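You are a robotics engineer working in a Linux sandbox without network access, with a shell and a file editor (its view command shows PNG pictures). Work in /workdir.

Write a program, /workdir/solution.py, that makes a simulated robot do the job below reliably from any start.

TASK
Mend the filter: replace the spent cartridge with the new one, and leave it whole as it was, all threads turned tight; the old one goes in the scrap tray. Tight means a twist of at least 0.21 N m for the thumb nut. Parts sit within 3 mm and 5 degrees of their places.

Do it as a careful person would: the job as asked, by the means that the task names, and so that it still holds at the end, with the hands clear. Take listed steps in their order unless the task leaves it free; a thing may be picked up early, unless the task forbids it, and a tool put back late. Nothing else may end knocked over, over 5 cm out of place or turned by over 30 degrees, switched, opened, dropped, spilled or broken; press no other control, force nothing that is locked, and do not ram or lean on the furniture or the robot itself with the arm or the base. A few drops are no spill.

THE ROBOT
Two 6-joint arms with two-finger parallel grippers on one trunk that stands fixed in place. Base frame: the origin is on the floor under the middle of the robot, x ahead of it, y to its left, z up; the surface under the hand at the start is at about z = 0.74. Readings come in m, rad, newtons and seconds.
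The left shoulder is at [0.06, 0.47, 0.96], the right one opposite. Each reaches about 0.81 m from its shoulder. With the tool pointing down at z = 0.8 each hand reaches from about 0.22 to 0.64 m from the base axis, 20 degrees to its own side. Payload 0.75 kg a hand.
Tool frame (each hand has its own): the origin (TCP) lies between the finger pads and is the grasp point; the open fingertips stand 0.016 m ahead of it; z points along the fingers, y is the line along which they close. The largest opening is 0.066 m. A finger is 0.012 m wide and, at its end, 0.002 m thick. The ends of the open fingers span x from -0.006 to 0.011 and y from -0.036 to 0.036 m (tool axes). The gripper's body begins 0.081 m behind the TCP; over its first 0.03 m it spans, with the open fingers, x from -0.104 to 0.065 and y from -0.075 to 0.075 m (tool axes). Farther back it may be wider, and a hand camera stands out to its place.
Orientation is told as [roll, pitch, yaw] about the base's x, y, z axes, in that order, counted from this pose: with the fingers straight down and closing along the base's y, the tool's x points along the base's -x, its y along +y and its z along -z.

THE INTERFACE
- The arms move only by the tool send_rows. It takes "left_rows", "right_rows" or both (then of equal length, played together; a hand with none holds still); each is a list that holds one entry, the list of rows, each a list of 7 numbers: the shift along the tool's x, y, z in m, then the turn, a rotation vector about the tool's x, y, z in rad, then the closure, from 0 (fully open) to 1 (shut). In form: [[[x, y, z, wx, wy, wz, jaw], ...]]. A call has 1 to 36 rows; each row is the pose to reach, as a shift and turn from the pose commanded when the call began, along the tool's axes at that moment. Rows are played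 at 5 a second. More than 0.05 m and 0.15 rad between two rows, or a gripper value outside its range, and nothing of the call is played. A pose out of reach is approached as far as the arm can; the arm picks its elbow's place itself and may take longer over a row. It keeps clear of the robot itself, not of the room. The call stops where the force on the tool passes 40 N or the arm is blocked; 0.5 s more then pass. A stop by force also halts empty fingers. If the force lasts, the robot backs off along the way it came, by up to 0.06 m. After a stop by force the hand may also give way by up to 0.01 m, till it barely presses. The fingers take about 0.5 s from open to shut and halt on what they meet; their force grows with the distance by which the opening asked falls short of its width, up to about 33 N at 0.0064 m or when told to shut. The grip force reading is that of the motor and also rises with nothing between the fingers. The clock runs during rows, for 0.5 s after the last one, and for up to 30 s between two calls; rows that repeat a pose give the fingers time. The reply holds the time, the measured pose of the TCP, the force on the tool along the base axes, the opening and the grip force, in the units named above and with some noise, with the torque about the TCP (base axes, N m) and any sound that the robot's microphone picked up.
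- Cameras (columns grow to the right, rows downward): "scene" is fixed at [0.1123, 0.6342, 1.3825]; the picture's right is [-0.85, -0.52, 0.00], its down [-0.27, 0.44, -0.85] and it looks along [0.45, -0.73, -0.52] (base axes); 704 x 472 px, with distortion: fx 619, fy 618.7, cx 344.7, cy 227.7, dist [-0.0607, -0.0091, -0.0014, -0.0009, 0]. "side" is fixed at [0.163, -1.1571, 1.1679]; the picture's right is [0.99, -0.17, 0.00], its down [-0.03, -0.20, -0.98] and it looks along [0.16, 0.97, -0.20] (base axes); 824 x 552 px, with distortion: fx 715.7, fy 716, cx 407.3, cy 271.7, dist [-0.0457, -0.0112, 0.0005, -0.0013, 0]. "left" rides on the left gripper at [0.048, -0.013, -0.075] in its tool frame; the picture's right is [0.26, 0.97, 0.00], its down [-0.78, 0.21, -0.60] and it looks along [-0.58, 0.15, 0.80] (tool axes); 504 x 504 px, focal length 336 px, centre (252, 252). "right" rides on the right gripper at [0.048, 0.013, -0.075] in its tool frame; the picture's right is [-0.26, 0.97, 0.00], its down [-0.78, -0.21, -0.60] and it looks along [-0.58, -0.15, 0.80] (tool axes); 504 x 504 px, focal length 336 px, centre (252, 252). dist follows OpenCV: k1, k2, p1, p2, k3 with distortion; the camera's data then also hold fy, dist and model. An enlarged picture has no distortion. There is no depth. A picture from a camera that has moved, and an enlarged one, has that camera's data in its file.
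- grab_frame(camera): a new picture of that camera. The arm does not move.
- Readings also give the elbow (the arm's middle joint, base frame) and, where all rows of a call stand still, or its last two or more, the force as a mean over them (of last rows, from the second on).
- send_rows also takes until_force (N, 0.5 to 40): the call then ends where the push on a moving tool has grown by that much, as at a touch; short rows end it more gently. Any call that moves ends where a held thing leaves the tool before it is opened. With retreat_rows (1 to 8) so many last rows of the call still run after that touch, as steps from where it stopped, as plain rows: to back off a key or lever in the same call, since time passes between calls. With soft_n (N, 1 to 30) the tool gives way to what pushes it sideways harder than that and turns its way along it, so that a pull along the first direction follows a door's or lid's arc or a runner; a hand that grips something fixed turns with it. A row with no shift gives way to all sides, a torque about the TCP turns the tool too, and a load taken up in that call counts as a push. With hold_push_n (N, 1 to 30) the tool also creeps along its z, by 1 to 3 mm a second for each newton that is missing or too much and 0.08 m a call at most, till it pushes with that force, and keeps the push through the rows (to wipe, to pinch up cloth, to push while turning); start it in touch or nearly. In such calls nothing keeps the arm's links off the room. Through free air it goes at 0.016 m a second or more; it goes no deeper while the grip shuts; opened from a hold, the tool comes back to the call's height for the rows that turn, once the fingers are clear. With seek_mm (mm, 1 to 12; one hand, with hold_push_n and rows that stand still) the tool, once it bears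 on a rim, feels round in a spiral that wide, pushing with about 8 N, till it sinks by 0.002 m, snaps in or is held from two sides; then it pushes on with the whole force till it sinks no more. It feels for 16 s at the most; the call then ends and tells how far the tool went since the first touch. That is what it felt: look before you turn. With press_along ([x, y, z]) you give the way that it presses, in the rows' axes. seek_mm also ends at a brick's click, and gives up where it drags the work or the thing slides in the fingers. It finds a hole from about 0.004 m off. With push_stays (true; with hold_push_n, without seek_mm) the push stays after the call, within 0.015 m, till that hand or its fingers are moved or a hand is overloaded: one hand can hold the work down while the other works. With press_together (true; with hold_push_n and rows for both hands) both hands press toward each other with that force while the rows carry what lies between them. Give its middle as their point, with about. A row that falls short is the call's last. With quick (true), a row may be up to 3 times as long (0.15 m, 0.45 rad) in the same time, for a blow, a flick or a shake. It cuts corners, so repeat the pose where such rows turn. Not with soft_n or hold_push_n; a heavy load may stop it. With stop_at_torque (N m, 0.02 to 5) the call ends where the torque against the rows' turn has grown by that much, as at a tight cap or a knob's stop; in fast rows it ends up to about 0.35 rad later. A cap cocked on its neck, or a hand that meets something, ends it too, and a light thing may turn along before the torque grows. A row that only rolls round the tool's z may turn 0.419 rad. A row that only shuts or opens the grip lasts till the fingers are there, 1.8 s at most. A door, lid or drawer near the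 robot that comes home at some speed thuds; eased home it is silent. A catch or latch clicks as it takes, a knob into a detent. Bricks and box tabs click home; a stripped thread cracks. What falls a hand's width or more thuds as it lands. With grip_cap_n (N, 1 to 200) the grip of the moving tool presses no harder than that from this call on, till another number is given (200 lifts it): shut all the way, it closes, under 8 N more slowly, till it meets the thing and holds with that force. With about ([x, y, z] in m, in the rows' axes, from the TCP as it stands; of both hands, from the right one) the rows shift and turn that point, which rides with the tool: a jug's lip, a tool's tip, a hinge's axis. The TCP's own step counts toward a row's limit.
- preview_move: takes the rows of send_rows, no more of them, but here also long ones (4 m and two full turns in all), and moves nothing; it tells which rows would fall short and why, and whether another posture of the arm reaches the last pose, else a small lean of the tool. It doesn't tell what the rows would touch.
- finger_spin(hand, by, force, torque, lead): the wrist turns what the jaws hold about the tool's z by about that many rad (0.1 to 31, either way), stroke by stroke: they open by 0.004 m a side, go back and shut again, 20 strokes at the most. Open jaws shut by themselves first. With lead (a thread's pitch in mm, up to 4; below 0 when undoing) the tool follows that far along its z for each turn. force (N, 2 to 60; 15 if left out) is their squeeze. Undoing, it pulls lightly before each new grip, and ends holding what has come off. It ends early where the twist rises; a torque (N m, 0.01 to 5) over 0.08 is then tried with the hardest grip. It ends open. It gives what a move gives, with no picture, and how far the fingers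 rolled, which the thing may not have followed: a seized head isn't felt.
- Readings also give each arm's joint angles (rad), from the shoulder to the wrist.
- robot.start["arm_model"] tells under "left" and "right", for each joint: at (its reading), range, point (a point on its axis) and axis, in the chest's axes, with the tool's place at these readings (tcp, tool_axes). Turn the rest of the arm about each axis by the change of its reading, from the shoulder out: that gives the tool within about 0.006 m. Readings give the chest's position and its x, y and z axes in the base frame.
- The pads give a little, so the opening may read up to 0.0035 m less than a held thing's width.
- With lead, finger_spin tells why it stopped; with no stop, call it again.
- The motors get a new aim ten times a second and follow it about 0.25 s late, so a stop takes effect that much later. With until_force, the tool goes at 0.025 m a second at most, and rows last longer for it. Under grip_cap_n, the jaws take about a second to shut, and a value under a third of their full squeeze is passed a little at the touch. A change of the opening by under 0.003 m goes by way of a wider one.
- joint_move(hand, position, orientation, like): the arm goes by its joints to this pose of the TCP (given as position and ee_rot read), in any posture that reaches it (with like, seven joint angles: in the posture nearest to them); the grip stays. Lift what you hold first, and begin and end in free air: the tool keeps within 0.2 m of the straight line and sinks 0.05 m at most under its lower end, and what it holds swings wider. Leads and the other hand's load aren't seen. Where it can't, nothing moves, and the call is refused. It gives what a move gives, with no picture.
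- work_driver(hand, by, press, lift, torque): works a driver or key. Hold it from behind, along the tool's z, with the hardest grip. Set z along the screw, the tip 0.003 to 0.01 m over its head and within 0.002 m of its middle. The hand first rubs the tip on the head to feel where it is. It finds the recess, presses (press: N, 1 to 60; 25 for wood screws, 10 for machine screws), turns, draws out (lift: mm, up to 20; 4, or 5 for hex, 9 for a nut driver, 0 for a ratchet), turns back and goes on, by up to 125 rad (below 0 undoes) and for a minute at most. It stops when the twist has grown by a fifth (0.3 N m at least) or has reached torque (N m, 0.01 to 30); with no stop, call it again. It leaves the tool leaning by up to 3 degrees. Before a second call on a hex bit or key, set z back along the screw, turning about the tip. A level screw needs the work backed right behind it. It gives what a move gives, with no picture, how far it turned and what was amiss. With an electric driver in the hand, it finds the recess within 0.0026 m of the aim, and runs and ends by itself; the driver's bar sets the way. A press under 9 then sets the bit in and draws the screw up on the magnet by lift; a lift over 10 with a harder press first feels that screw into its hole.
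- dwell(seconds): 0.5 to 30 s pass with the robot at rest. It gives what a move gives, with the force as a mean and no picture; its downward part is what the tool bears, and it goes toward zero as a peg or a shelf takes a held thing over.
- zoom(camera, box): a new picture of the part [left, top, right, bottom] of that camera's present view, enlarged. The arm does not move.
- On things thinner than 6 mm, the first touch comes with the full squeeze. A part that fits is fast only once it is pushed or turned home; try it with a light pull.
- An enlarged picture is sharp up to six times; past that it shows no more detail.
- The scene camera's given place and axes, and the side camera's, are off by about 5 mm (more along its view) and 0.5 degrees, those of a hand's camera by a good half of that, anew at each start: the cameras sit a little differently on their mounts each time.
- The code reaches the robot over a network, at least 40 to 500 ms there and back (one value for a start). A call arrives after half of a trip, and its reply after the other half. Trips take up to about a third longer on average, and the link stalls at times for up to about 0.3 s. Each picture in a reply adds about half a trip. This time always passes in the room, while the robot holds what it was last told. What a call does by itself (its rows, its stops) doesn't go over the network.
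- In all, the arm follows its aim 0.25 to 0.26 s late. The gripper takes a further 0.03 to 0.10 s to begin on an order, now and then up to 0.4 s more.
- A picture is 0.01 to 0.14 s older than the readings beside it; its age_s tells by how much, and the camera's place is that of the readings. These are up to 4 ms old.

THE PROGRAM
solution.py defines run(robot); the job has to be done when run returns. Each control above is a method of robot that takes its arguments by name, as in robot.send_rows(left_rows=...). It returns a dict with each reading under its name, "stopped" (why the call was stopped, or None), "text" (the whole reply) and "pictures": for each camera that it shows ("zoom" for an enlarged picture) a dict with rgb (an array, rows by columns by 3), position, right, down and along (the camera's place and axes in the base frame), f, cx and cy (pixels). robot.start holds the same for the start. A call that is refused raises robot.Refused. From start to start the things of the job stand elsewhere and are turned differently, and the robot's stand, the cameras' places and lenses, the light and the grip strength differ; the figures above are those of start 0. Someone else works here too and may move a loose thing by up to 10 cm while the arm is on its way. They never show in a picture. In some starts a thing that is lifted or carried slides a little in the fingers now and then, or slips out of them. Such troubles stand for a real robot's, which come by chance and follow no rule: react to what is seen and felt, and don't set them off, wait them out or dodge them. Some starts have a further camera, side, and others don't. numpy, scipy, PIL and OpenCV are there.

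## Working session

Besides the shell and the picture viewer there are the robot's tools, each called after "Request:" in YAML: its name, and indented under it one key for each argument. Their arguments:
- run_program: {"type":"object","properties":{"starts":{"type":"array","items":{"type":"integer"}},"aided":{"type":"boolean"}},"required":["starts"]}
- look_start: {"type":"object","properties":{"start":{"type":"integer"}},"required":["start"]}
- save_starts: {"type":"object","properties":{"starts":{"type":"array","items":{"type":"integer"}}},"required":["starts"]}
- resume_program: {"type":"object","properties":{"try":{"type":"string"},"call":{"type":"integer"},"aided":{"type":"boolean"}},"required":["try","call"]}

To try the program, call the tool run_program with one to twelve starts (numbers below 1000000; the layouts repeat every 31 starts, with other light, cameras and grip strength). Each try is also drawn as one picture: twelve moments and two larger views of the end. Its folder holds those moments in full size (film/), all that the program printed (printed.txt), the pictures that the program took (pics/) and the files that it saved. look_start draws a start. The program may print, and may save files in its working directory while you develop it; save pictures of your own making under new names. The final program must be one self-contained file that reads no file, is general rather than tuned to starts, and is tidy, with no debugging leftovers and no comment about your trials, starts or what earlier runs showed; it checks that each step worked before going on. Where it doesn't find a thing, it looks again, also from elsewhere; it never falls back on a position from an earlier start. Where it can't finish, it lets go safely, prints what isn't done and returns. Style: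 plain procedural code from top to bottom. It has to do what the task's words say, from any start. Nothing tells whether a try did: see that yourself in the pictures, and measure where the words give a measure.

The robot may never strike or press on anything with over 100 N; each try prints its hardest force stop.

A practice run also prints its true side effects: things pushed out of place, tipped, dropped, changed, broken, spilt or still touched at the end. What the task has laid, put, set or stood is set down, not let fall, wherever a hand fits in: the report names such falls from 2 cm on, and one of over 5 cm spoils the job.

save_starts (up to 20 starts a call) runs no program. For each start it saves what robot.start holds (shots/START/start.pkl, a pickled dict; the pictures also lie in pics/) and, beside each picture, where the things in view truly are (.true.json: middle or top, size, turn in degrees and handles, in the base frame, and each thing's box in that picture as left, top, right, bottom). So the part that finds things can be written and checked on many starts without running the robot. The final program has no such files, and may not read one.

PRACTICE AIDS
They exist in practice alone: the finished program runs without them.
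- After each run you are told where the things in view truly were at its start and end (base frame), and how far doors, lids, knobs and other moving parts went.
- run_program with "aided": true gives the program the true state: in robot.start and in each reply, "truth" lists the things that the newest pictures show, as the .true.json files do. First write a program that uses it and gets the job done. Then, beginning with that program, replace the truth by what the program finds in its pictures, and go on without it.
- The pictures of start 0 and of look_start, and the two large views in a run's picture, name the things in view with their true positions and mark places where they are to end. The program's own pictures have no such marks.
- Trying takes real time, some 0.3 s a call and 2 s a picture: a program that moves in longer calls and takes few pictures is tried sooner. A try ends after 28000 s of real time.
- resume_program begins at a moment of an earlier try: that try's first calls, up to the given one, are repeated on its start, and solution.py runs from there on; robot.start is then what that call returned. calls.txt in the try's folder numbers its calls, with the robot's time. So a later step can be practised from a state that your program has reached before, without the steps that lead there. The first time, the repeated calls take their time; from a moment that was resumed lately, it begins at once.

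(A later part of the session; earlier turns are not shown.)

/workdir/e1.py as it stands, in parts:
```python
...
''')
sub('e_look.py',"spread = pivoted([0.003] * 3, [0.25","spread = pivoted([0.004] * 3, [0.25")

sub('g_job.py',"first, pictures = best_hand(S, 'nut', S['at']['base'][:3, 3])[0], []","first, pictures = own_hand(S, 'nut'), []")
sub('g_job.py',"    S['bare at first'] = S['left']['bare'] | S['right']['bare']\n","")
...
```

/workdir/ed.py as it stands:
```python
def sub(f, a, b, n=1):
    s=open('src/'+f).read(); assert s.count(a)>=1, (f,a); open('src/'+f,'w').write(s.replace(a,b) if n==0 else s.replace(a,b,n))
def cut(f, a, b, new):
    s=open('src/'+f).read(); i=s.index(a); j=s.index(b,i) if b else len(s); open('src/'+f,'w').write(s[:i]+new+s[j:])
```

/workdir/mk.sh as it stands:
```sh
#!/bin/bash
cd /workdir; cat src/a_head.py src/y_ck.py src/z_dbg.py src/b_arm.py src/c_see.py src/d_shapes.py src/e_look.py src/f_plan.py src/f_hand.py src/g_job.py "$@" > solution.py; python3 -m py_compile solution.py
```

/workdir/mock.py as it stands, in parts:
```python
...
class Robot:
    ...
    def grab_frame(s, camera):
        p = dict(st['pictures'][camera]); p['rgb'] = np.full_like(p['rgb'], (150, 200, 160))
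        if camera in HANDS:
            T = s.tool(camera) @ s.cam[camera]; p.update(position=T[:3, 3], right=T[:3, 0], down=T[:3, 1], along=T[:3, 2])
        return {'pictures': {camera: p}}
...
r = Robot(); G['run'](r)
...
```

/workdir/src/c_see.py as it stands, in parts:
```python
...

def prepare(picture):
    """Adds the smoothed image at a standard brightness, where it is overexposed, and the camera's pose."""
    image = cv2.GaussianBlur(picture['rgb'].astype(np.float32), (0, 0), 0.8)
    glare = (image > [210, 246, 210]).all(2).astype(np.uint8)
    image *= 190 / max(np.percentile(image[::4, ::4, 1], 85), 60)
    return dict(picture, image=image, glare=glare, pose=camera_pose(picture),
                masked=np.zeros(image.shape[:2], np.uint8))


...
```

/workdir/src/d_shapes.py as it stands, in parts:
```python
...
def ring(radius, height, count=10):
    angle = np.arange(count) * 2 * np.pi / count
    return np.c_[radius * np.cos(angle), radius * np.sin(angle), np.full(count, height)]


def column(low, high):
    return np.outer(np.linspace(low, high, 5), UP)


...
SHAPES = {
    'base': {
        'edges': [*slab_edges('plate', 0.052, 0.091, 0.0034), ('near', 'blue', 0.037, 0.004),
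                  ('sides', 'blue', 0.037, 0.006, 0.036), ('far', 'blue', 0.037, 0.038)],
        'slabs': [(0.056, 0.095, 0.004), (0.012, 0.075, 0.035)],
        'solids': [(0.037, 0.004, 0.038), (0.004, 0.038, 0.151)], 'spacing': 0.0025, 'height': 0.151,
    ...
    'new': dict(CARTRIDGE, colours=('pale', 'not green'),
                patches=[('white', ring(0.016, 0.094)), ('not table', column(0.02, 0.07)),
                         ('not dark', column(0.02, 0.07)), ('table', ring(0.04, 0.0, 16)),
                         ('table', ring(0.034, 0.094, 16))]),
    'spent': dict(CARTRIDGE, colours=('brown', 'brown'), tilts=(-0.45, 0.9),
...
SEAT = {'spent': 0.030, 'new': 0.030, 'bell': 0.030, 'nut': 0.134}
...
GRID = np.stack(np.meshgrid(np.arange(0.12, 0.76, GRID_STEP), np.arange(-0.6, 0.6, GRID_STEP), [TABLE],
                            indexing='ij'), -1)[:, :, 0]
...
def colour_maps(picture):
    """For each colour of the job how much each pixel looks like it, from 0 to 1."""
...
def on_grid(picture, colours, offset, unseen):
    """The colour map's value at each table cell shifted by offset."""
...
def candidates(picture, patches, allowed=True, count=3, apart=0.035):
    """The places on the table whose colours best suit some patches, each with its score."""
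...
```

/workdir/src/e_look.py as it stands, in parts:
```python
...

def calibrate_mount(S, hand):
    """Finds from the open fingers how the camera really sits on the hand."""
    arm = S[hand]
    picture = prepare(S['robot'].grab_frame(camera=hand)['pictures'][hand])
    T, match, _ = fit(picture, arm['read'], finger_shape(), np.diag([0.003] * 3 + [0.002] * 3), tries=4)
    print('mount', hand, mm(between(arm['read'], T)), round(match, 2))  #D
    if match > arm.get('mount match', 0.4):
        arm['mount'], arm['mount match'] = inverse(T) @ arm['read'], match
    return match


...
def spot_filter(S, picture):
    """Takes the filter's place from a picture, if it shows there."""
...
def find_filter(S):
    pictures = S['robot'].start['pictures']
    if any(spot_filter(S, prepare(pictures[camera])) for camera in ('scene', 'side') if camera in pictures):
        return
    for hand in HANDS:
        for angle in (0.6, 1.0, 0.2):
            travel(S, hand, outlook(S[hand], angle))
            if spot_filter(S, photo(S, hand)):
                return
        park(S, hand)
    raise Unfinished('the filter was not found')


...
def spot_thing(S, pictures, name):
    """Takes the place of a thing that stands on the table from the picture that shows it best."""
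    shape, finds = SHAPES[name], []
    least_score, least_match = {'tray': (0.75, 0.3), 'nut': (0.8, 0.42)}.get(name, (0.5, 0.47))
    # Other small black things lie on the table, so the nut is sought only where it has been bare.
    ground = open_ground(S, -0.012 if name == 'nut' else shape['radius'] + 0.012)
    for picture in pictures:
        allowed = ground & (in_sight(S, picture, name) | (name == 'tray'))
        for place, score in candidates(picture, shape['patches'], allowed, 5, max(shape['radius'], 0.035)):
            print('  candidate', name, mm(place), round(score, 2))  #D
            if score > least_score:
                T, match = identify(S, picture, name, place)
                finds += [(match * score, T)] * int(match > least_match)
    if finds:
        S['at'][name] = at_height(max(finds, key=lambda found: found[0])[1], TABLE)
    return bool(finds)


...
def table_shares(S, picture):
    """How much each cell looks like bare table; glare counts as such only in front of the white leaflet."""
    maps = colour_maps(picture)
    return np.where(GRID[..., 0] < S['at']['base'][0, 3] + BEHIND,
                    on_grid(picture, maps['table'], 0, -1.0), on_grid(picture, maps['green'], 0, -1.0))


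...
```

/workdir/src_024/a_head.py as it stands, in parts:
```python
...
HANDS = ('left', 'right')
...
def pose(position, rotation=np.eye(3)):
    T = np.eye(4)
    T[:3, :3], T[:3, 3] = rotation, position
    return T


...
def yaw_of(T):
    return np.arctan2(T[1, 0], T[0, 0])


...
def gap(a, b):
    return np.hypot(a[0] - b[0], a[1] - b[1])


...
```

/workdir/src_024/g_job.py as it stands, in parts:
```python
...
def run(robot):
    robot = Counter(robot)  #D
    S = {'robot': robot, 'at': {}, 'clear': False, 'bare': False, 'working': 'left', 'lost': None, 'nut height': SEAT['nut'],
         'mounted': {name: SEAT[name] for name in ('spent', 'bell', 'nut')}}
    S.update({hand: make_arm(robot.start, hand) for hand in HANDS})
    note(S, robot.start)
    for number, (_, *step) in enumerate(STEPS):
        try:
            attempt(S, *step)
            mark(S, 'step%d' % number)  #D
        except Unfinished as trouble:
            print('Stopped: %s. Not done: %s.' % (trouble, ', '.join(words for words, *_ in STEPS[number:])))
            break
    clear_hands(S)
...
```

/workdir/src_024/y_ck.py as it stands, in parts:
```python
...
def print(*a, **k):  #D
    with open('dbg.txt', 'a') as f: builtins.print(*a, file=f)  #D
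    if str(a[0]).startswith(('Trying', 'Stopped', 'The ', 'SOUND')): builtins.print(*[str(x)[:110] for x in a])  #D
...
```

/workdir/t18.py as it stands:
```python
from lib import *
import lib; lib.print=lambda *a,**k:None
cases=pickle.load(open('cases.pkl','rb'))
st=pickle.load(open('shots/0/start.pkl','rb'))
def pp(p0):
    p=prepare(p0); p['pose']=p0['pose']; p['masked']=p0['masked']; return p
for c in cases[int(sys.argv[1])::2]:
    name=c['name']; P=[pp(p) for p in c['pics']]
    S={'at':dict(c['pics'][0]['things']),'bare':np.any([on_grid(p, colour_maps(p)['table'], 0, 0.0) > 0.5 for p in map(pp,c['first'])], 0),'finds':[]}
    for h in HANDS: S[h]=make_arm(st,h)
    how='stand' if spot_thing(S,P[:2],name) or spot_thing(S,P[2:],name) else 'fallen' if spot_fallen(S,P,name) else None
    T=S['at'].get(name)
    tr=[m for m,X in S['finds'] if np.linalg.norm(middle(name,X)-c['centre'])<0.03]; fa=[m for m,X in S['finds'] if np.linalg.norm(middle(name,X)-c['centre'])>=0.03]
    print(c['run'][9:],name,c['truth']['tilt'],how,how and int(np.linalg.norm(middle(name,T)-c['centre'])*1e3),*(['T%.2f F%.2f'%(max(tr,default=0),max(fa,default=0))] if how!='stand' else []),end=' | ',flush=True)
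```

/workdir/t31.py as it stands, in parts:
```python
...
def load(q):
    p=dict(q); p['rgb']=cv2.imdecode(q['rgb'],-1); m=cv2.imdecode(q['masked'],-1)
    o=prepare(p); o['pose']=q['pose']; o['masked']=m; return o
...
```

View /workdir/v/a.png

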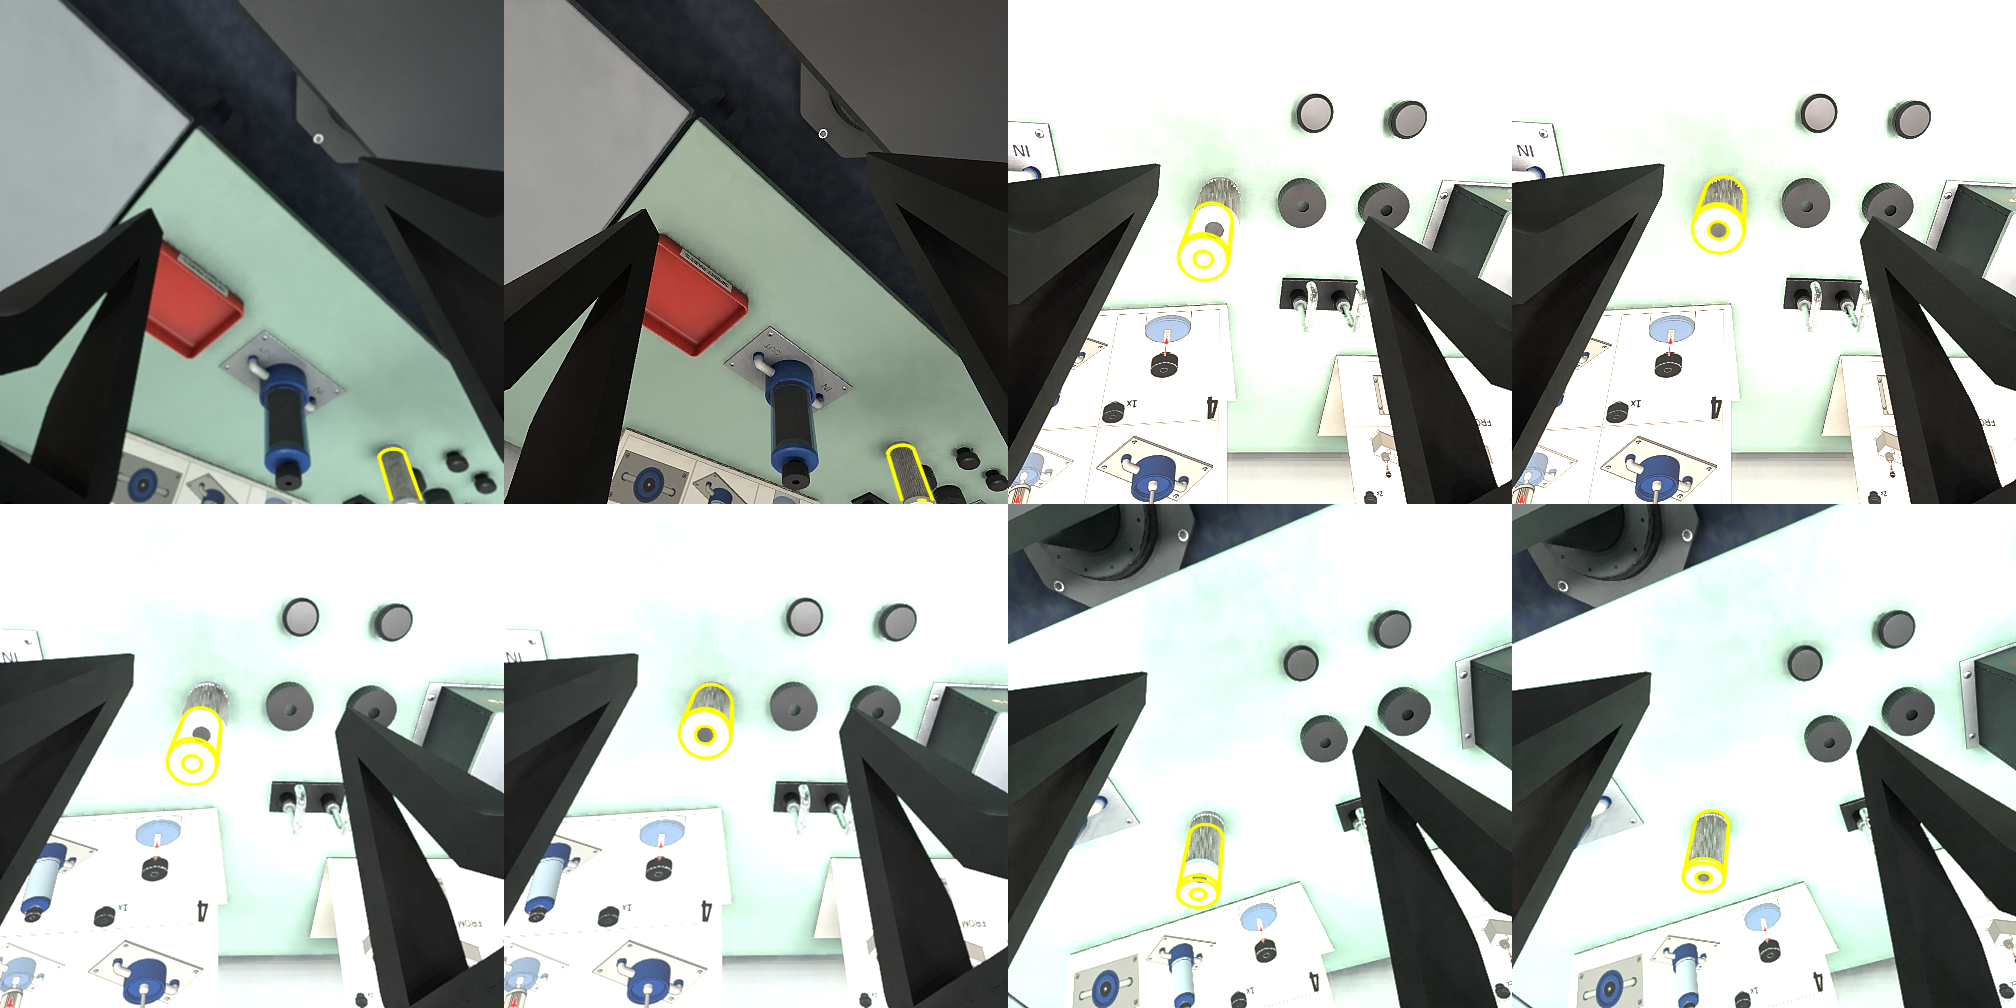

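```bash
cd /workdir && export OPENBLAS_NUM_THREADS=1; python3 - <<'E'
from ed import *
sub('d_shapes.py',"""                patches=[('white', ring(0.016, 0.094)), ('not table', column(0.02, 0.07)),
                         ('not dark', column(0.02, 0.07)), ('table', ring(0.04, 0.0, 16)),
                         ('table', ring(0.034, 0.094, 16))]),""","""                patches=[('white', ring(0.016, 0.094)), ('not dark', column(0.02, 0.07)),
                         ('not table', np.vstack([column(-0.01, 0.04), ring(0.003, 0.094, 4)])),
                         ('table', ring(0.04, 0.0, 16)), ('table', ring(0.034, 0.094, 16))]),""")
E
python3 t37.py 0 > o0.txt 2>&1 & python3 t37.py 1 > o1.txt 2>&1; wait; cat o0.txt o1.txt | cut -c1-170
```

```text
start1 [(0, 0.9, 0.72), (0, 0.87, 0.7)] F0.00 | [(0, 0.89, 0.62), (0, 0.9, 0.61)] F0.00
start19 [(0, 0.79, 0.72), (0, 0.89, 0.68)] F0.00 | [(4, 0.81, 0.68), (0, 0.89, 0.55)] F0.40
start21 [(0, 0.77, 0.66), (0, 0.83, 0.58)] F0.00 | [(0, 0.83, 0.46)] F0.40
start27 [(0, 0.76, 0.68), (0, 0.89, 0.64)] F0.00 | [(0, 0.94, 0.54), (4, 0.75, 0.48)] F0.46
start4 [(0, 0.77, 0.61), (0, 0.87, 0.61)] F0.39 | [(2, 0.79, 0.49), (0, 0.9, 0.49)] F0.39
start55 [(0, 0.83, 0.75), (0, 0.9, 0.63)] F0.00 | [(0, 0.82, 0.69), (0, 0.94, 0.51)] F0.41
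start47 [(0, 0.86, 0.72), (0, 0.91, 0.62)] F0.00 | [(0, 0.86, 0.57), (0, 0.91, 0.5)] F0.00
start61 [(0, 0.88, 0.67), (0, 0.77, 0.6)] F0.37 | [(0, 0.88, 0.52), (1, 0.8, 0.49)] F0.40
start63 [(0, 0.91, 0.72), (0, 0.87, 0.65)] F0.00 | [(0, 0.9, 0.58), (0, 0.89, 0.52)] F0.37
start65 [(0, 0.76, 0.66), (4, 0.65, 0.66)] F0.00 | [(0, 0.91, 0.49), (0, 0.82, 0.47)] F0.41
start67 [(1, 0.57, 0.69), (0, 0.91, 0.6)] F0.00 | [(0, 0.95, 0.51)] F0.39
start69 [(0, 0.92, 0.7), (0, 0.92, 0.61)] F0.00 | [(0, 0.91, 0.57), (0, 0.93, 0.53)] F0.39
start18 [(0, 0.84, 0.74), (0, 0.82, 0.65)] F0.42 | [(0, 0.85, 0.65), (1, 0.83, 0.56)] F0.41
start2 [(0, 0.88, 0.74), (0, 0.88, 0.62)] F0.42 | [(0, 0.88, 0.61), (0, 0.9, 0.51)] F0.00
start23 [(0, 0.9, 0.72), (0, 0.89, 0.69)] F0.00 | [(0, 0.89, 0.59), (0, 0.89, 0.57)] F0.38
start36 [(4, 0.56, 0.64), (0, 0.93, 0.54)] F0.00 | [(1, 0.92, 0.42)] F0.39
start47 [(0, 0.87, 0.72), (0, 0.91, 0.65)] F0.00 | [(0, 0.87, 0.57), (0, 0.91, 0.51)] F0.38
start57 [(0, 0.72, 0.72), (0, 0.92, 0.67)] F0.00 | [(1, 0.83, 0.59), (1, 0.88, 0.54)] F0.40
start60 [(0, 0.84, 0.72), (0, 0.89, 0.7)] F0.00 | [(0, 0.83, 0.56), (0, 0.89, 0.54)] F0.00
start62 [(0, 0.89, 0.73), (0, 0.83, 0.49)] F0.00 | [(0, 0.88, 0.61), (0, 0.92, 0.43)] F0.46
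start64 [(0, 0.85, 0.61), (0, 0.88, 0.57)] F0.00 | [(0, 0.89, 0.57), (0, 0.88, 0.49)] F0.00
start66 [(3, 0.59, 0.71), (0, 0.67, 0.55)] F0.00 | [(2, 0.78, 0.39), (0, 0.92, 0.39)] F0.40
start68 [(0, 0.91, 0.7), (0, 0.91, 0.67)] F0.00 | [(0, 0.92, 0.57), (0, 0.92, 0.54)] F0.42
start70 [(0, 0.89, 0.72), (0, 0.91, 0.65)] F0.00 | [(0, 0.88, 0.56), (0, 0.96, 0.56)] F0.40
```

```bash
cd /workdir && export OPENBLAS_NUM_THREADS=1; python3 - <<'E'
from ed import *
sub('e_look.py',"allowed, 5, max(shape","allowed, 4, max(shape")
s=open('t18.py').read()
s=s.replace("""'bare':np.any([on_grid(p, colour_maps(p)['table'], 0, 0.0) > 0.5 for p in map(pp,c['first'])], 0),'finds':[]}""","""'finds':[]}
    S['bare']=np.any([table_shares(S,p) > 0.5 for p in map(pp,c['first'])], 0)""")
open('t18.py','w').write(s)
E
python3 t18.py 0 > o0.txt 2>&1 & python3 t18.py 1 > o1.txt 2>&1; wait; cat o0.txt o1.txt | sed 's/ T0.00 F0.00//g'; echo; grep -n "colour_maps\|glare\|on_grid" mock.py
```

```text
0 bell 0 stand 10 | 10 nut 0 stand 6 | 10 spent 90 fallen 3 | 13 nut 0 stand 1 | 13 new 0 stand 0 | 18 spent 90 fallen 5 | 19 bell 90 fallen 1 | 19 new 90 fallen 9 | 2 bell 112 fallen 7 | 23 bell 90 fallen 2 | 23 new 90 fallen 5 | 3 bell 0 stand 2 | 3 new 90 fallen 6 | 5 bell 90 fallen 2 | 5 new 0 stand 6 | 8 spent 75 fallen 3 | 9 bell 0 stand 10 | 9 new 90 fallen 10 | 0 new 0 stand 8 | 10 bell 0 stand 4 | 10 new 0 stand 3 | 13 spent 63 fallen 10 | 18 bell 90 fallen 13 | 18 new 0 stand 4 | 19 spent 90 fallen 2 | 2 nut 90 stand 6 | 23 nut 0 stand 5 | 23 spent 90 fallen 14 | 3 nut 0 stand 3 | 3 spent 108 fallen 4 | 5 nut 180 stand 9 | 5 spent 90 fallen 21 | 8 bell 90 fallen 1 | 8 new 0 stand 1 | 9 spent 90 fallen 5 | 
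```

Request:
save_starts:
  starts: [200,201,202,203,204,205,206,207,208,209,210,211,212,213,214,215,216,217,218,219]

```text
shots/200: start.pkl, pics/000_scene.true.json, pics/000_right.true.json, pics/000_left.true.json, pics/000_side.true.json
shots/201: start.pkl, pics/000_scene.true.json, pics/000_right.true.json, pics/000_left.true.json, pics/000_side.true.json
shots/202: start.pkl, pics/000_scene.true.json, pics/000_right.true.json, pics/000_left.true.json, pics/000_side.true.json
shots/203: start.pkl, pics/000_scene.true.json, pics/000_right.true.json, pics/000_left.true.json, pics/000_side.true.json
shots/204: start.pkl, pics/000_scene.true.json, pics/000_right.true.json, pics/000_left.true.json, pics/000_side.true.json
shots/205: start.pkl, pics/000_scene.true.json, pics/000_right.true.json, pics/000_left.true.json, pics/000_side.true.json
shots/206: start.pkl, pics/000_scene.true.json, pics/000_right.true.json, pics/000_left.true.json, pics/000_side.true.json
shots/207: start.pkl, pics/000_scene.true.json, pics/000_right.true.json, pics/000_left.true.json, pics/000_side.true.json
shots/208: start.pkl, pics/000_scene.true.json, pics/000_right.true.json, pics/000_left.true.json, pics/000_side.true.json
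shots/209: start.pkl, pics/000_scene.true.json, pics/000_right.true.json, pics/000_left.true.json, pics/000_side.true.json
shots/210: start.pkl, pics/000_scene.true.json, pics/000_right.true.json, pics/000_left.true.json, pics/000_side.true.json
shots/211: start.pkl, pics/000_scene.true.json, pics/000_right.true.json, pics/000_left.true.json, pics/000_side.true.json
shots/212: start.pkl, pics/000_scene.true.json, pics/000_right.true.json, pics/000_left.true.json, pics/000_side.true.json
shots/213: start.pkl, pics/000_scene.true.json, pics/000_right.true.json, pics/000_left.true.json, pics/000_side.true.json
shots/214: start.pkl, pics/000_scene.true.json, pics/000_right.true.json, pics/000_left.true.json, pics/000_side.true.json
shots/215: start.pkl, pics/000_scene.true.json, pics/000_right.true.json, pics/000_left.true.json, pics/000_side.true.json
shots/216: start.pkl, pics/000_scene.true.json, pics/000_right.true.json, pics/000_left.true.json, pics/000_side.true.json
shots/217: start.pkl, pics/000_scene.true.json, pics/000_right.true.json, pics/000_left.true.json, pics/000_side.true.json
shots/218: start.pkl, pics/000_scene.true.json, pics/000_right.true.json, pics/000_left.true.json, pics/000_side.true.json
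shots/219: start.pkl, pics/000_scene.true.json, pics/000_right.true.json, pics/000_left.true.json, pics/000_side.true.json
```

Request:
save_starts:
  starts: [220,221,222,223,224,225,226,227,228,229,230,231,232,233,234,235,236,237,238,239]

```text
shots/220: start.pkl, pics/000_scene.true.json, pics/000_right.true.json, pics/000_left.true.json, pics/000_side.true.json
shots/221: start.pkl, pics/000_scene.true.json, pics/000_right.true.json, pics/000_left.true.json, pics/000_side.true.json
shots/222: start.pkl, pics/000_scene.true.json, pics/000_right.true.json, pics/000_left.true.json, pics/000_side.true.json
shots/223: start.pkl, pics/000_scene.true.json, pics/000_right.true.json, pics/000_left.true.json, pics/000_side.true.json
shots/224: start.pkl, pics/000_scene.true.json, pics/000_right.true.json, pics/000_left.true.json, pics/000_side.true.json
shots/225: start.pkl, pics/000_scene.true.json, pics/000_right.true.json, pics/000_left.true.json, pics/000_side.true.json
shots/226: start.pkl, pics/000_scene.true.json, pics/000_right.true.json, pics/000_left.true.json, pics/000_side.true.json
shots/227: start.pkl, pics/000_scene.true.json, pics/000_right.true.json, pics/000_left.true.json, pics/000_side.true.json
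shots/228: start.pkl, pics/000_scene.true.json, pics/000_right.true.json, pics/000_left.true.json, pics/000_side.true.json
shots/229: start.pkl, pics/000_scene.true.json, pics/000_right.true.json, pics/000_left.true.json, pics/000_side.true.json
shots/230: start.pkl, pics/000_scene.true.json, pics/000_right.true.json, pics/000_left.true.json, pics/000_side.true.json
shots/231: start.pkl, pics/000_scene.true.json, pics/000_right.true.json, pics/000_left.true.json, pics/000_side.true.json
shots/232: start.pkl, pics/000_scene.true.json, pics/000_right.true.json, pics/000_left.true.json, pics/000_side.true.json
shots/233: start.pkl, pics/000_scene.true.json, pics/000_right.true.json, pics/000_left.true.json, pics/000_side.true.json
shots/234: start.pkl, pics/000_scene.true.json, pics/000_right.true.json, pics/000_left.true.json, pics/000_side.true.json
shots/235: start.pkl, pics/000_scene.true.json, pics/000_right.true.json, pics/000_left.true.json, pics/000_side.true.json
shots/236: start.pkl, pics/000_scene.true.json, pics/000_right.true.json, pics/000_left.true.json, pics/000_side.true.json
shots/237: start.pkl, pics/000_scene.true.json, pics/000_right.true.json, pics/000_left.true.json, pics/000_side.true.json
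shots/238: start.pkl, pics/000_scene.true.json, pics/000_right.true.json, pics/000_left.true.json, pics/000_side.true.json
shots/239: start.pkl, pics/000_scene.true.json, pics/000_right.true.json, pics/000_left.true.json, pics/000_side.true.json
```

Request:
save_starts:
  starts: [240,241,242,243,244,245,246,247,248,249,250,251,252,253,254,255,256,257,258,259]

```text
shots/240: start.pkl, pics/000_scene.true.json, pics/000_right.true.json, pics/000_left.true.json, pics/000_side.true.json
shots/241: start.pkl, pics/000_scene.true.json, pics/000_right.true.json, pics/000_left.true.json, pics/000_side.true.json
shots/242: start.pkl, pics/000_scene.true.json, pics/000_right.true.json, pics/000_left.true.json, pics/000_side.true.json
shots/243: start.pkl, pics/000_scene.true.json, pics/000_right.true.json, pics/000_left.true.json, pics/000_side.true.json
shots/244: start.pkl, pics/000_scene.true.json, pics/000_right.true.json, pics/000_left.true.json, pics/000_side.true.json
shots/245: start.pkl, pics/000_scene.true.json, pics/000_right.true.json, pics/000_left.true.json, pics/000_side.true.json
shots/246: start.pkl, pics/000_scene.true.json, pics/000_right.true.json, pics/000_left.true.json, pics/000_side.true.json
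shots/247: start.pkl, pics/000_scene.true.json, pics/000_right.true.json, pics/000_left.true.json, pics/000_side.true.json
shots/248: start.pkl, pics/000_scene.true.json, pics/000_right.true.json, pics/000_left.true.json, pics/000_side.true.json
shots/249: start.pkl, pics/000_scene.true.json, pics/000_right.true.json, pics/000_left.true.json, pics/000_side.true.json
shots/250: start.pkl, pics/000_scene.true.json, pics/000_right.true.json, pics/000_left.true.json, pics/000_side.true.json
shots/251: start.pkl, pics/000_scene.true.json, pics/000_right.true.json, pics/000_left.true.json, pics/000_side.true.json
shots/252: start.pkl, pics/000_scene.true.json, pics/000_right.true.json, pics/000_left.true.json, pics/000_side.true.json
shots/253: start.pkl, pics/000_scene.true.json, pics/000_right.true.json, pics/000_left.true.json, pics/000_side.true.json
shots/254: start.pkl, pics/000_scene.true.json, pics/000_right.true.json, pics/000_left.true.json, pics/000_side.true.json
shots/255: start.pkl, pics/000_scene.true.json, pics/000_right.true.json, pics/000_left.true.json, pics/000_side.true.json
shots/256: start.pkl, pics/000_scene.true.json, pics/000_right.true.json, pics/000_left.true.json, pics/000_side.true.json
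shots/257: start.pkl, pics/000_scene.true.json, pics/000_right.true.json, pics/000_left.true.json, pics/000_side.true.json
shots/258: start.pkl, pics/000_scene.true.json, pics/000_right.true.json, pics/000_left.true.json, pics/000_side.true.json
shots/259: start.pkl, pics/000_scene.true.json, pics/000_right.true.json, pics/000_left.true.json, pics/000_side.true.json
```

Request:
save_starts:
  starts: [260,261,262,263,264,265,266,267,268,269,270,271,272,273,274,275,276,277,278,279]

```text
shots/260: start.pkl, pics/000_scene.true.json, pics/000_right.true.json, pics/000_left.true.json, pics/000_side.true.json
shots/261: start.pkl, pics/000_scene.true.json, pics/000_right.true.json, pics/000_left.true.json, pics/000_side.true.json
shots/262: start.pkl, pics/000_scene.true.json, pics/000_right.true.json, pics/000_left.true.json, pics/000_side.true.json
shots/263: start.pkl, pics/000_scene.true.json, pics/000_right.true.json, pics/000_left.true.json, pics/000_side.true.json
shots/264: start.pkl, pics/000_scene.true.json, pics/000_right.true.json, pics/000_left.true.json, pics/000_side.true.json
shots/265: start.pkl, pics/000_scene.true.json, pics/000_right.true.json, pics/000_left.true.json, pics/000_side.true.json
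shots/266: start.pkl, pics/000_scene.true.json, pics/000_right.true.json, pics/000_left.true.json, pics/000_side.true.json
shots/267: start.pkl, pics/000_scene.true.json, pics/000_right.true.json, pics/000_left.true.json, pics/000_side.true.json
shots/268: start.pkl, pics/000_scene.true.json, pics/000_right.true.json, pics/000_left.true.json, pics/000_side.true.json
shots/269: start.pkl, pics/000_scene.true.json, pics/000_right.true.json, pics/000_left.true.json, pics/000_side.true.json
shots/270: start.pkl, pics/000_scene.true.json, pics/000_right.true.json, pics/000_left.true.json, pics/000_side.true.json
shots/271: start.pkl, pics/000_scene.true.json, pics/000_right.true.json, pics/000_left.true.json, pics/000_side.true.json
shots/272: start.pkl, pics/000_scene.true.json, pics/000_right.true.json, pics/000_left.true.json, pics/000_side.true.json
shots/273: start.pkl, pics/000_scene.true.json, pics/000_right.true.json, pics/000_left.true.json, pics/000_side.true.json
shots/274: start.pkl, pics/000_scene.true.json, pics/000_right.true.json, pics/000_left.true.json, pics/000_side.true.json
shots/275: start.pkl, pics/000_scene.true.json, pics/000_right.true.json, pics/000_left.true.json, pics/000_side.true.json
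shots/276: start.pkl, pics/000_scene.true.json, pics/000_right.true.json, pics/000_left.true.json, pics/000_side.true.json
shots/277: start.pkl, pics/000_scene.true.json, pics/000_right.true.json, pics/000_left.true.json, pics/000_side.true.json
shots/278: start.pkl, pics/000_scene.true.json, pics/000_right.true.json, pics/000_left.true.json, pics/000_side.true.json
shots/279: start.pkl, pics/000_scene.true.json, pics/000_right.true.json, pics/000_left.true.json, pics/000_side.true.json
```

```bash
cd /workdir && export OPENBLAS_NUM_THREADS=1; cat > t40.py <<'E'
import lib; lib.print=lambda *a,**k:None
from lib import *
import builtins,json,os; print=builtins.print
rows=[]
for s in sorted(int(x) for x in os.listdir('shots'))[int(sys.argv[1])::2]:
    st=pickle.load(open(f'shots/{s}/start.pkl','rb'))
    tr=json.load(open(f'shots/{s}/pics/000_scene.true.json'))
    tr=tr if isinstance(tr,list) else tr.get('things',tr)
    c=[t for t in tr if t['name']=='filter bell']
    c=np.array(c[0].get('centre',c[0].get('middle'))) if c else None
    row={'s':s}
    for cam in ('left','right','scene'):
        p=prepare(st['pictures'][cam]); raw=cv2.GaussianBlur(p['rgb'].astype(np.float32),(0,0),0.8)
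        ch=[on_grid(p,raw[...,k],0,-1.0) for k in range(3)]
        sel=(GRID[...,0]>0.25)&(GRID[...,0]<c[0]-0.06)&(GRID[...,1]>c[1]-0.25)&(GRID[...,1]<0.3)&(ch[1]>90)
        if sel.sum()<50: continue
        R,G,B=[np.median(x[sel]) for x in ch]; k=190/max(np.percentile(raw[::4,::4,1],85),60); t=(R+G+B)*k+30
        flat=p['rgb'][...,1].astype(np.float32); noise=np.median(np.abs(flat-cv2.GaussianBlur(flat,(0,0),1.5)))
        row[cam]=(G,(2*G-R-B)*k/t,(B-R)*k/t,t,noise,np.mean(on_grid(p,colour_maps(p)['table'],0,0.0)[sel]>0.5))
    S={'at':{},'mounted':{name: SEAT[name] for name in ('spent', 'bell', 'nut')}}
    ok=[cam for cam in ('scene','side') if cam in st['pictures'] and 'base' not in S['at'] and spot_filter(S,prepare(st['pictures'][cam]))]
    row['found']=(ok,gap(S['at']['base'][:3,3],c) if ok else None, yaw_of(S['at']['base']) if ok else None)
    rows.append(row)
pickle.dump(rows,open('rows%s.pkl'%sys.argv[1],'wb'))
E
python3 t40.py 0 > o0.txt 2>&1 & python3 t40.py 1 > o1.txt 2>&1; wait; cat o0.txt o1.txt | tail; python3 - <<'E'
import pickle,numpy as np
np.set_printoptions(precision=3,suppress=True,linewidth=200)
R=pickle.load(open('/workdir/rows0.pkl','rb'))+pickle.load(open('/workdir/rows1.pkl','rb'))
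print(len(R),'not by scene',[(r['s'],r['found']) for r in R if r['found'][0]!=['scene']],'max gap',max(r['found'][1] or 0 for r in R),'yaw',np.ptp([r['found'][2] for r in R if r['found'][0]]))
for cam in ('left','right','scene'):
    v=np.array([(r['s'],*r[cam]) for r in R if cam in r]); print(cam,len(v))
    for k,n in enumerate(['G','green','blue','total','noise','table share'],1):
        o=np.argsort(v[:,k]); print('  ',n,[(int(v[i,0]),round(v[i,k],3)) for i in o[:3]],'med %.3f'%np.median(v[:,k]),[(int(v[i,0]),round(v[i,k],3)) for i in o[-3:]])
E
```

```text
111 not by scene [(236, (['side'], np.float64(0.011099879654600058), np.float64(-0.0031685569862558334)))] max gap 0.03655516957093609 yaw 0.024859362641553116
left 110
   G [(230, np.float64(127.044)), (12, np.float64(132.197)), (228, np.float64(137.944))] med 177.710 [(18, np.float64(224.095)), (277, np.float64(233.056)), (213, np.float64(254.492))]
   green [(26, np.float64(0.053)), (224, np.float64(0.054)), (214, np.float64(0.055))] med 0.072 [(229, np.float64(0.086)), (269, np.float64(0.087)), (263, np.float64(0.087))]
   blue [(235, np.float64(-0.026)), (274, np.float64(-0.017)), (8, np.float64(-0.014))] med 0.018 [(263, np.float64(0.07)), (26, np.float64(0.073)), (224, np.float64(0.086))]
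   total [(205, np.float64(405.574)), (12, np.float64(429.439)), (266, np.float64(429.558))] med 488.219 [(203, np.float64(522.236)), (261, np.float64(527.397)), (213, np.float64(565.579))]
   noise [(213, np.float64(0.548)), (228, np.float64(0.64)), (257, np.float64(0.643))] med 0.703 [(234, np.float64(0.797)), (263, np.float64(0.802)), (278, np.float64(0.87))]
   table share [(253, np.float64(0.759)), (214, np.float64(0.813)), (222, np.float64(0.844))] med 0.965 [(252, np.float64(1.0)), (264, np.float64(1.0)), (278, np.float64(1.0))]
right 109
   G [(23, np.float64(134.074)), (255, np.float64(145.03)), (278, np.float64(148.092))] med 183.586 [(206, np.float64(225.246)), (201, np.float64(244.358)), (5, np.float64(254.593))]
   green [(5, np.float64(0.048)), (266, np.float64(0.05)), (224, np.float64(0.051))] med 0.068 [(229, np.float64(0.086)), (10, np.float64(0.088)), (244, np.float64(0.091))]
   blue [(266, np.float64(-0.046)), (267, np.float64(-0.035)), (238, np.float64(-0.031))] med 0.021 [(249, np.float64(0.064)), (217, np.float64(0.076)), (26, np.float64(0.079))]
   total [(263, np.float64(468.286)), (21, np.float64(471.685)), (238, np.float64(472.223))] med 534.458 [(30, np.float64(565.024)), (204, np.float64(571.675)), (5, np.float64(572.08))]
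   noise [(5, np.float64(0.606)), (254, np.float64(0.608)), (248, np.float64(0.63))] med 0.690 [(11, np.float64(0.775)), (259, np.float64(0.781)), (15, np.float64(0.848))]
   table share [(24, np.float64(0.718)), (271, np.float64(0.782)), (21, np.float64(0.794))] med 0.992 [(230, np.float64(1.0)), (262, np.float64(1.0)), (260, np.float64(1.0))]
scene 111
   G [(278, np.float64(131.479)), (15, np.float64(135.756)), (274, np.float64(140.126))] med 172.539 [(224, np.float64(217.491)), (244, np.float64(220.085)), (22, np.float64(221.741))]
   green [(226, np.float64(0.056)), (221, np.float64(0.059)), (218, np.float64(0.06))] med 0.077 [(244, np.float64(0.093)), (229, np.float64(0.099)), (237, np.float64(0.1))]
   blue [(235, np.float64(-0.032)), (22, np.float64(-0.021)), (256, np.float64(-0.021))] med 0.025 [(17, np.float64(0.059)), (243, np.float64(0.068)), (224, np.float64(0.071))]
   total [(2, np.float64(453.773)), (207, np.float64(459.597)), (15, np.float64(466.304))] med 509.741 [(217, np.float64(564.971)), (273, np.float64(568.876)), (213, np.float64(575.4))]
   noise [(227, np.float64(0.689)), (217, np.float64(0.701)), (267, np.float64(0.701))] med 0.776 [(232, np.float64(0.909)), (225, np.float64(0.955)), (230, np.float64(0.973))]
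   table share [(274, np.float64(0.618)), (15, np.float64(0.726)), (273, np.float64(0.789))] med 0.972 [(3, np.float64(0.999)), (11, np.float64(1.0)), (253, np.float64(1.0))]
```

```bash
cd /workdir && export OPENBLAS_NUM_THREADS=1; grep -n "prepare(" src/*.py mock.py | cut -c1-170; python3 - <<'E'
from ed import *
sub('c_see.py','''def prepare(picture):
    """Adds the smoothed image at a standard brightness, where it is overexposed, and the camera's pose."""
''','''def colour_gains(picture):
    """The gains on R, G and B that take out a camera's colour cast, judged by the green of the table."""
    pixels = cv2.blur(picture['rgb'], (5, 5)).reshape(-1, 3).astype(np.float32)
    R, G, B = pixels.T
    table = pixels[(2 * G - R - B > 0.04 * (R + G + B)) & (G > 100) & (G < 245)]
    if len(table) < 2000:
        return np.ones(3)
    return np.clip([0.864, 1, 0.923] * np.median(table[:, 1:2] / table, 0), 0.8, 1.25)


def prepare(picture, gains):
    """Adds the smoothed image in standard colours, where it is overexposed, and the camera's pose."""
''')
sub('c_see.py',"    image *= 190 / max(","    image *= gains * 190 / max(")
sub('e_look.py',"prepare(S['robot'].grab_frame(camera=hand)['pictures'][hand])","grab(S, hand)",0)
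sub('e_look.py',"def calibrate_mount","""def grab(S, camera):
    return prepare(S['robot'].grab_frame(camera=camera)['pictures'][camera], S['gains'][camera])


def calibrate_mount""")
sub('e_look.py',"""    pictures = S['robot'].start['pictures']
    if any(spot_filter(S, prepare(pictures[camera])) for camera in ('scene', 'side') if camera in pictures):
        return
""","""    for camera, picture in sorted(S['robot'].start['pictures'].items()):
        if camera not in HANDS and spot_filter(S, prepare(picture, S['gains'][camera])):
            return
""")
sub('g_job.py',"""    S.update({hand""","""    S['gains'] = {camera: colour_gains(picture) for camera, picture in robot.start['pictures'].items()}
    S.update({hand""")
s=open('lib.py').read()
s=s.replace("np.set_printoptions","_prepare=prepare\ndef prepare(p,gains=None): return _prepare(p,np.ones(3) if gains is None else gains)\nnp.set_printoptions",1)
open('lib.py','w').write(s)
s=open('t40.py').read()
s=s.replace("p=prepare(st['pictures'][cam]); raw=cv2.GaussianBlur(p['rgb'].astype(np.float32),(0,0),0.8)","g=colour_gains(st['pictures'][cam]); p=prepare(st['pictures'][cam],g); raw=cv2.GaussianBlur(p['rgb'].astype(np.float32),(0,0),0.8)*g.astype(np.float32)")
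s=s.replace("spot_filter(S,prepare(st['pictures'][cam]))","spot_filter(S,prepare(st['pictures'][cam],colour_gains(st['pictures'][cam])))")
open('t40.py','w').write(s)
E
python3 t40.py 0 > o0.txt 2>&1 & python3 t40.py 1 > o1.txt 2>&1; wait; cat o0.txt o1.txt | tail; cat > t41.py <<'E'
import pickle,numpy as np
R=pickle.load(open('/workdir/rows0.pkl','rb'))+pickle.load(open('/workdir/rows1.pkl','rb'))
print(len(R),'not by scene',[(r['s'],r['found'][0]) for r in R if r['found'][0]!=['scene']],'gaps',sorted([(round(float(r['found'][1] or 0)*1000),r['s']) for r in R])[-6:],np.median([r['found'][1] or 0 for r in R]))
for cam in ('left','right','scene'):
    v=np.array([(r['s'],*r[cam]) for r in R if cam in r]); print(cam,len(v))
    for k,n in ((2,'green'),(3,'blue'),(6,'share')):
        o=np.argsort(v[:,k]); print('  ',n,[(int(v[i,0]),round(float(v[i,k]),3)) for i in o[:3]],'med %.3f'%np.median(v[:,k]),[(int(v[i,0]),round(float(v[i,k]),3)) for i in o[-3:]])
E
python3 t41.py
```

```text
src/c_see.py:27:def prepare(picture):
src/e_look.py:11:    picture = prepare(S['robot'].grab_frame(camera=hand)['pictures'][hand])
src/e_look.py:29:    picture = prepare(S['robot'].grab_frame(camera=hand)['pictures'][hand])
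src/e_look.py:109:    if any(spot_filter(S, prepare(pictures[camera])) for camera in ('scene', 'side') if camera in pictures):
111 not by scene [(236, ['side'])] gaps [(24, 267), (25, 214), (32, 26), (33, 201), (34, 212), (37, 274)] 0.010244722758781754
left 110
   green [(213, 0.049), (205, 0.064), (274, 0.064)] med 0.068 [(233, 0.072), (22, 0.072), (14, 0.072)]
   blue [(274, 0.016), (205, 0.016), (261, 0.016)] med 0.019 [(23, 0.021), (16, 0.021), (278, 0.021)]
   share [(253, 0.758), (214, 0.823), (222, 0.843)] med 0.963 [(252, 1.0), (264, 1.0), (278, 1.0)]
right 109
   green [(24, 0.038), (5, 0.042), (18, 0.05)] med 0.069 [(276, 0.072), (10, 0.072), (25, 0.072)]
   blue [(24, -0.008), (271, 0.008), (266, 0.009)] med 0.019 [(225, 0.021), (25, 0.021), (269, 0.022)]
   share [(24, 0.695), (21, 0.78), (271, 0.782)] med 0.992 [(260, 1.0), (262, 1.0), (276, 1.0)]
scene 111
   green [(4, 0.064), (19, 0.065), (231, 0.066)] med 0.071 [(277, 0.074), (8, 0.076), (14, 0.081)]
   blue [(232, 0.017), (19, 0.017), (269, 0.018)] med 0.021 [(14, 0.023), (212, 0.024), (276, 0.025)]
   share [(274, 0.614), (15, 0.724), (273, 0.777)] med 0.964 [(261, 0.999), (3, 0.999), (253, 1.0)]
```

```bash
cd /workdir && export OPENBLAS_NUM_THREADS=1; ./mk.sh && timeout 550 python3 mock.py 0 2>&1 | tail -3; python3 - <<'E'
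import lib
from lib import *
st=pickle.load(open('shots/236/start.pkl','rb'))
p=st['pictures']['scene']; p=prepare(p,colour_gains(p))
S={'at':{},'mounted':{name: SEAT[name] for name in ('spent', 'bell', 'nut')}}
print(candidates(p,SHAPES['base']['patches'],count=3), spot_filter(S,p))
cv2.imwrite('v/a.png',p['rgb'][:,:,::-1])
E
```

```text
The thumb nut was tightened with 0.35 N m.
end t 438 {'base': [0.0, 0.0, 0.0], 'new': [-0.0, 0.0, 30.0], 'tray': [-10.0, -215.0, 0.0], 'spent': [-10.0, -215.0, 2.0], 'bell': [-0.0, 0.0, 30.0], 'nut': [0.0, 0.0, 134.0]}
filter None 0 0
[] False
```

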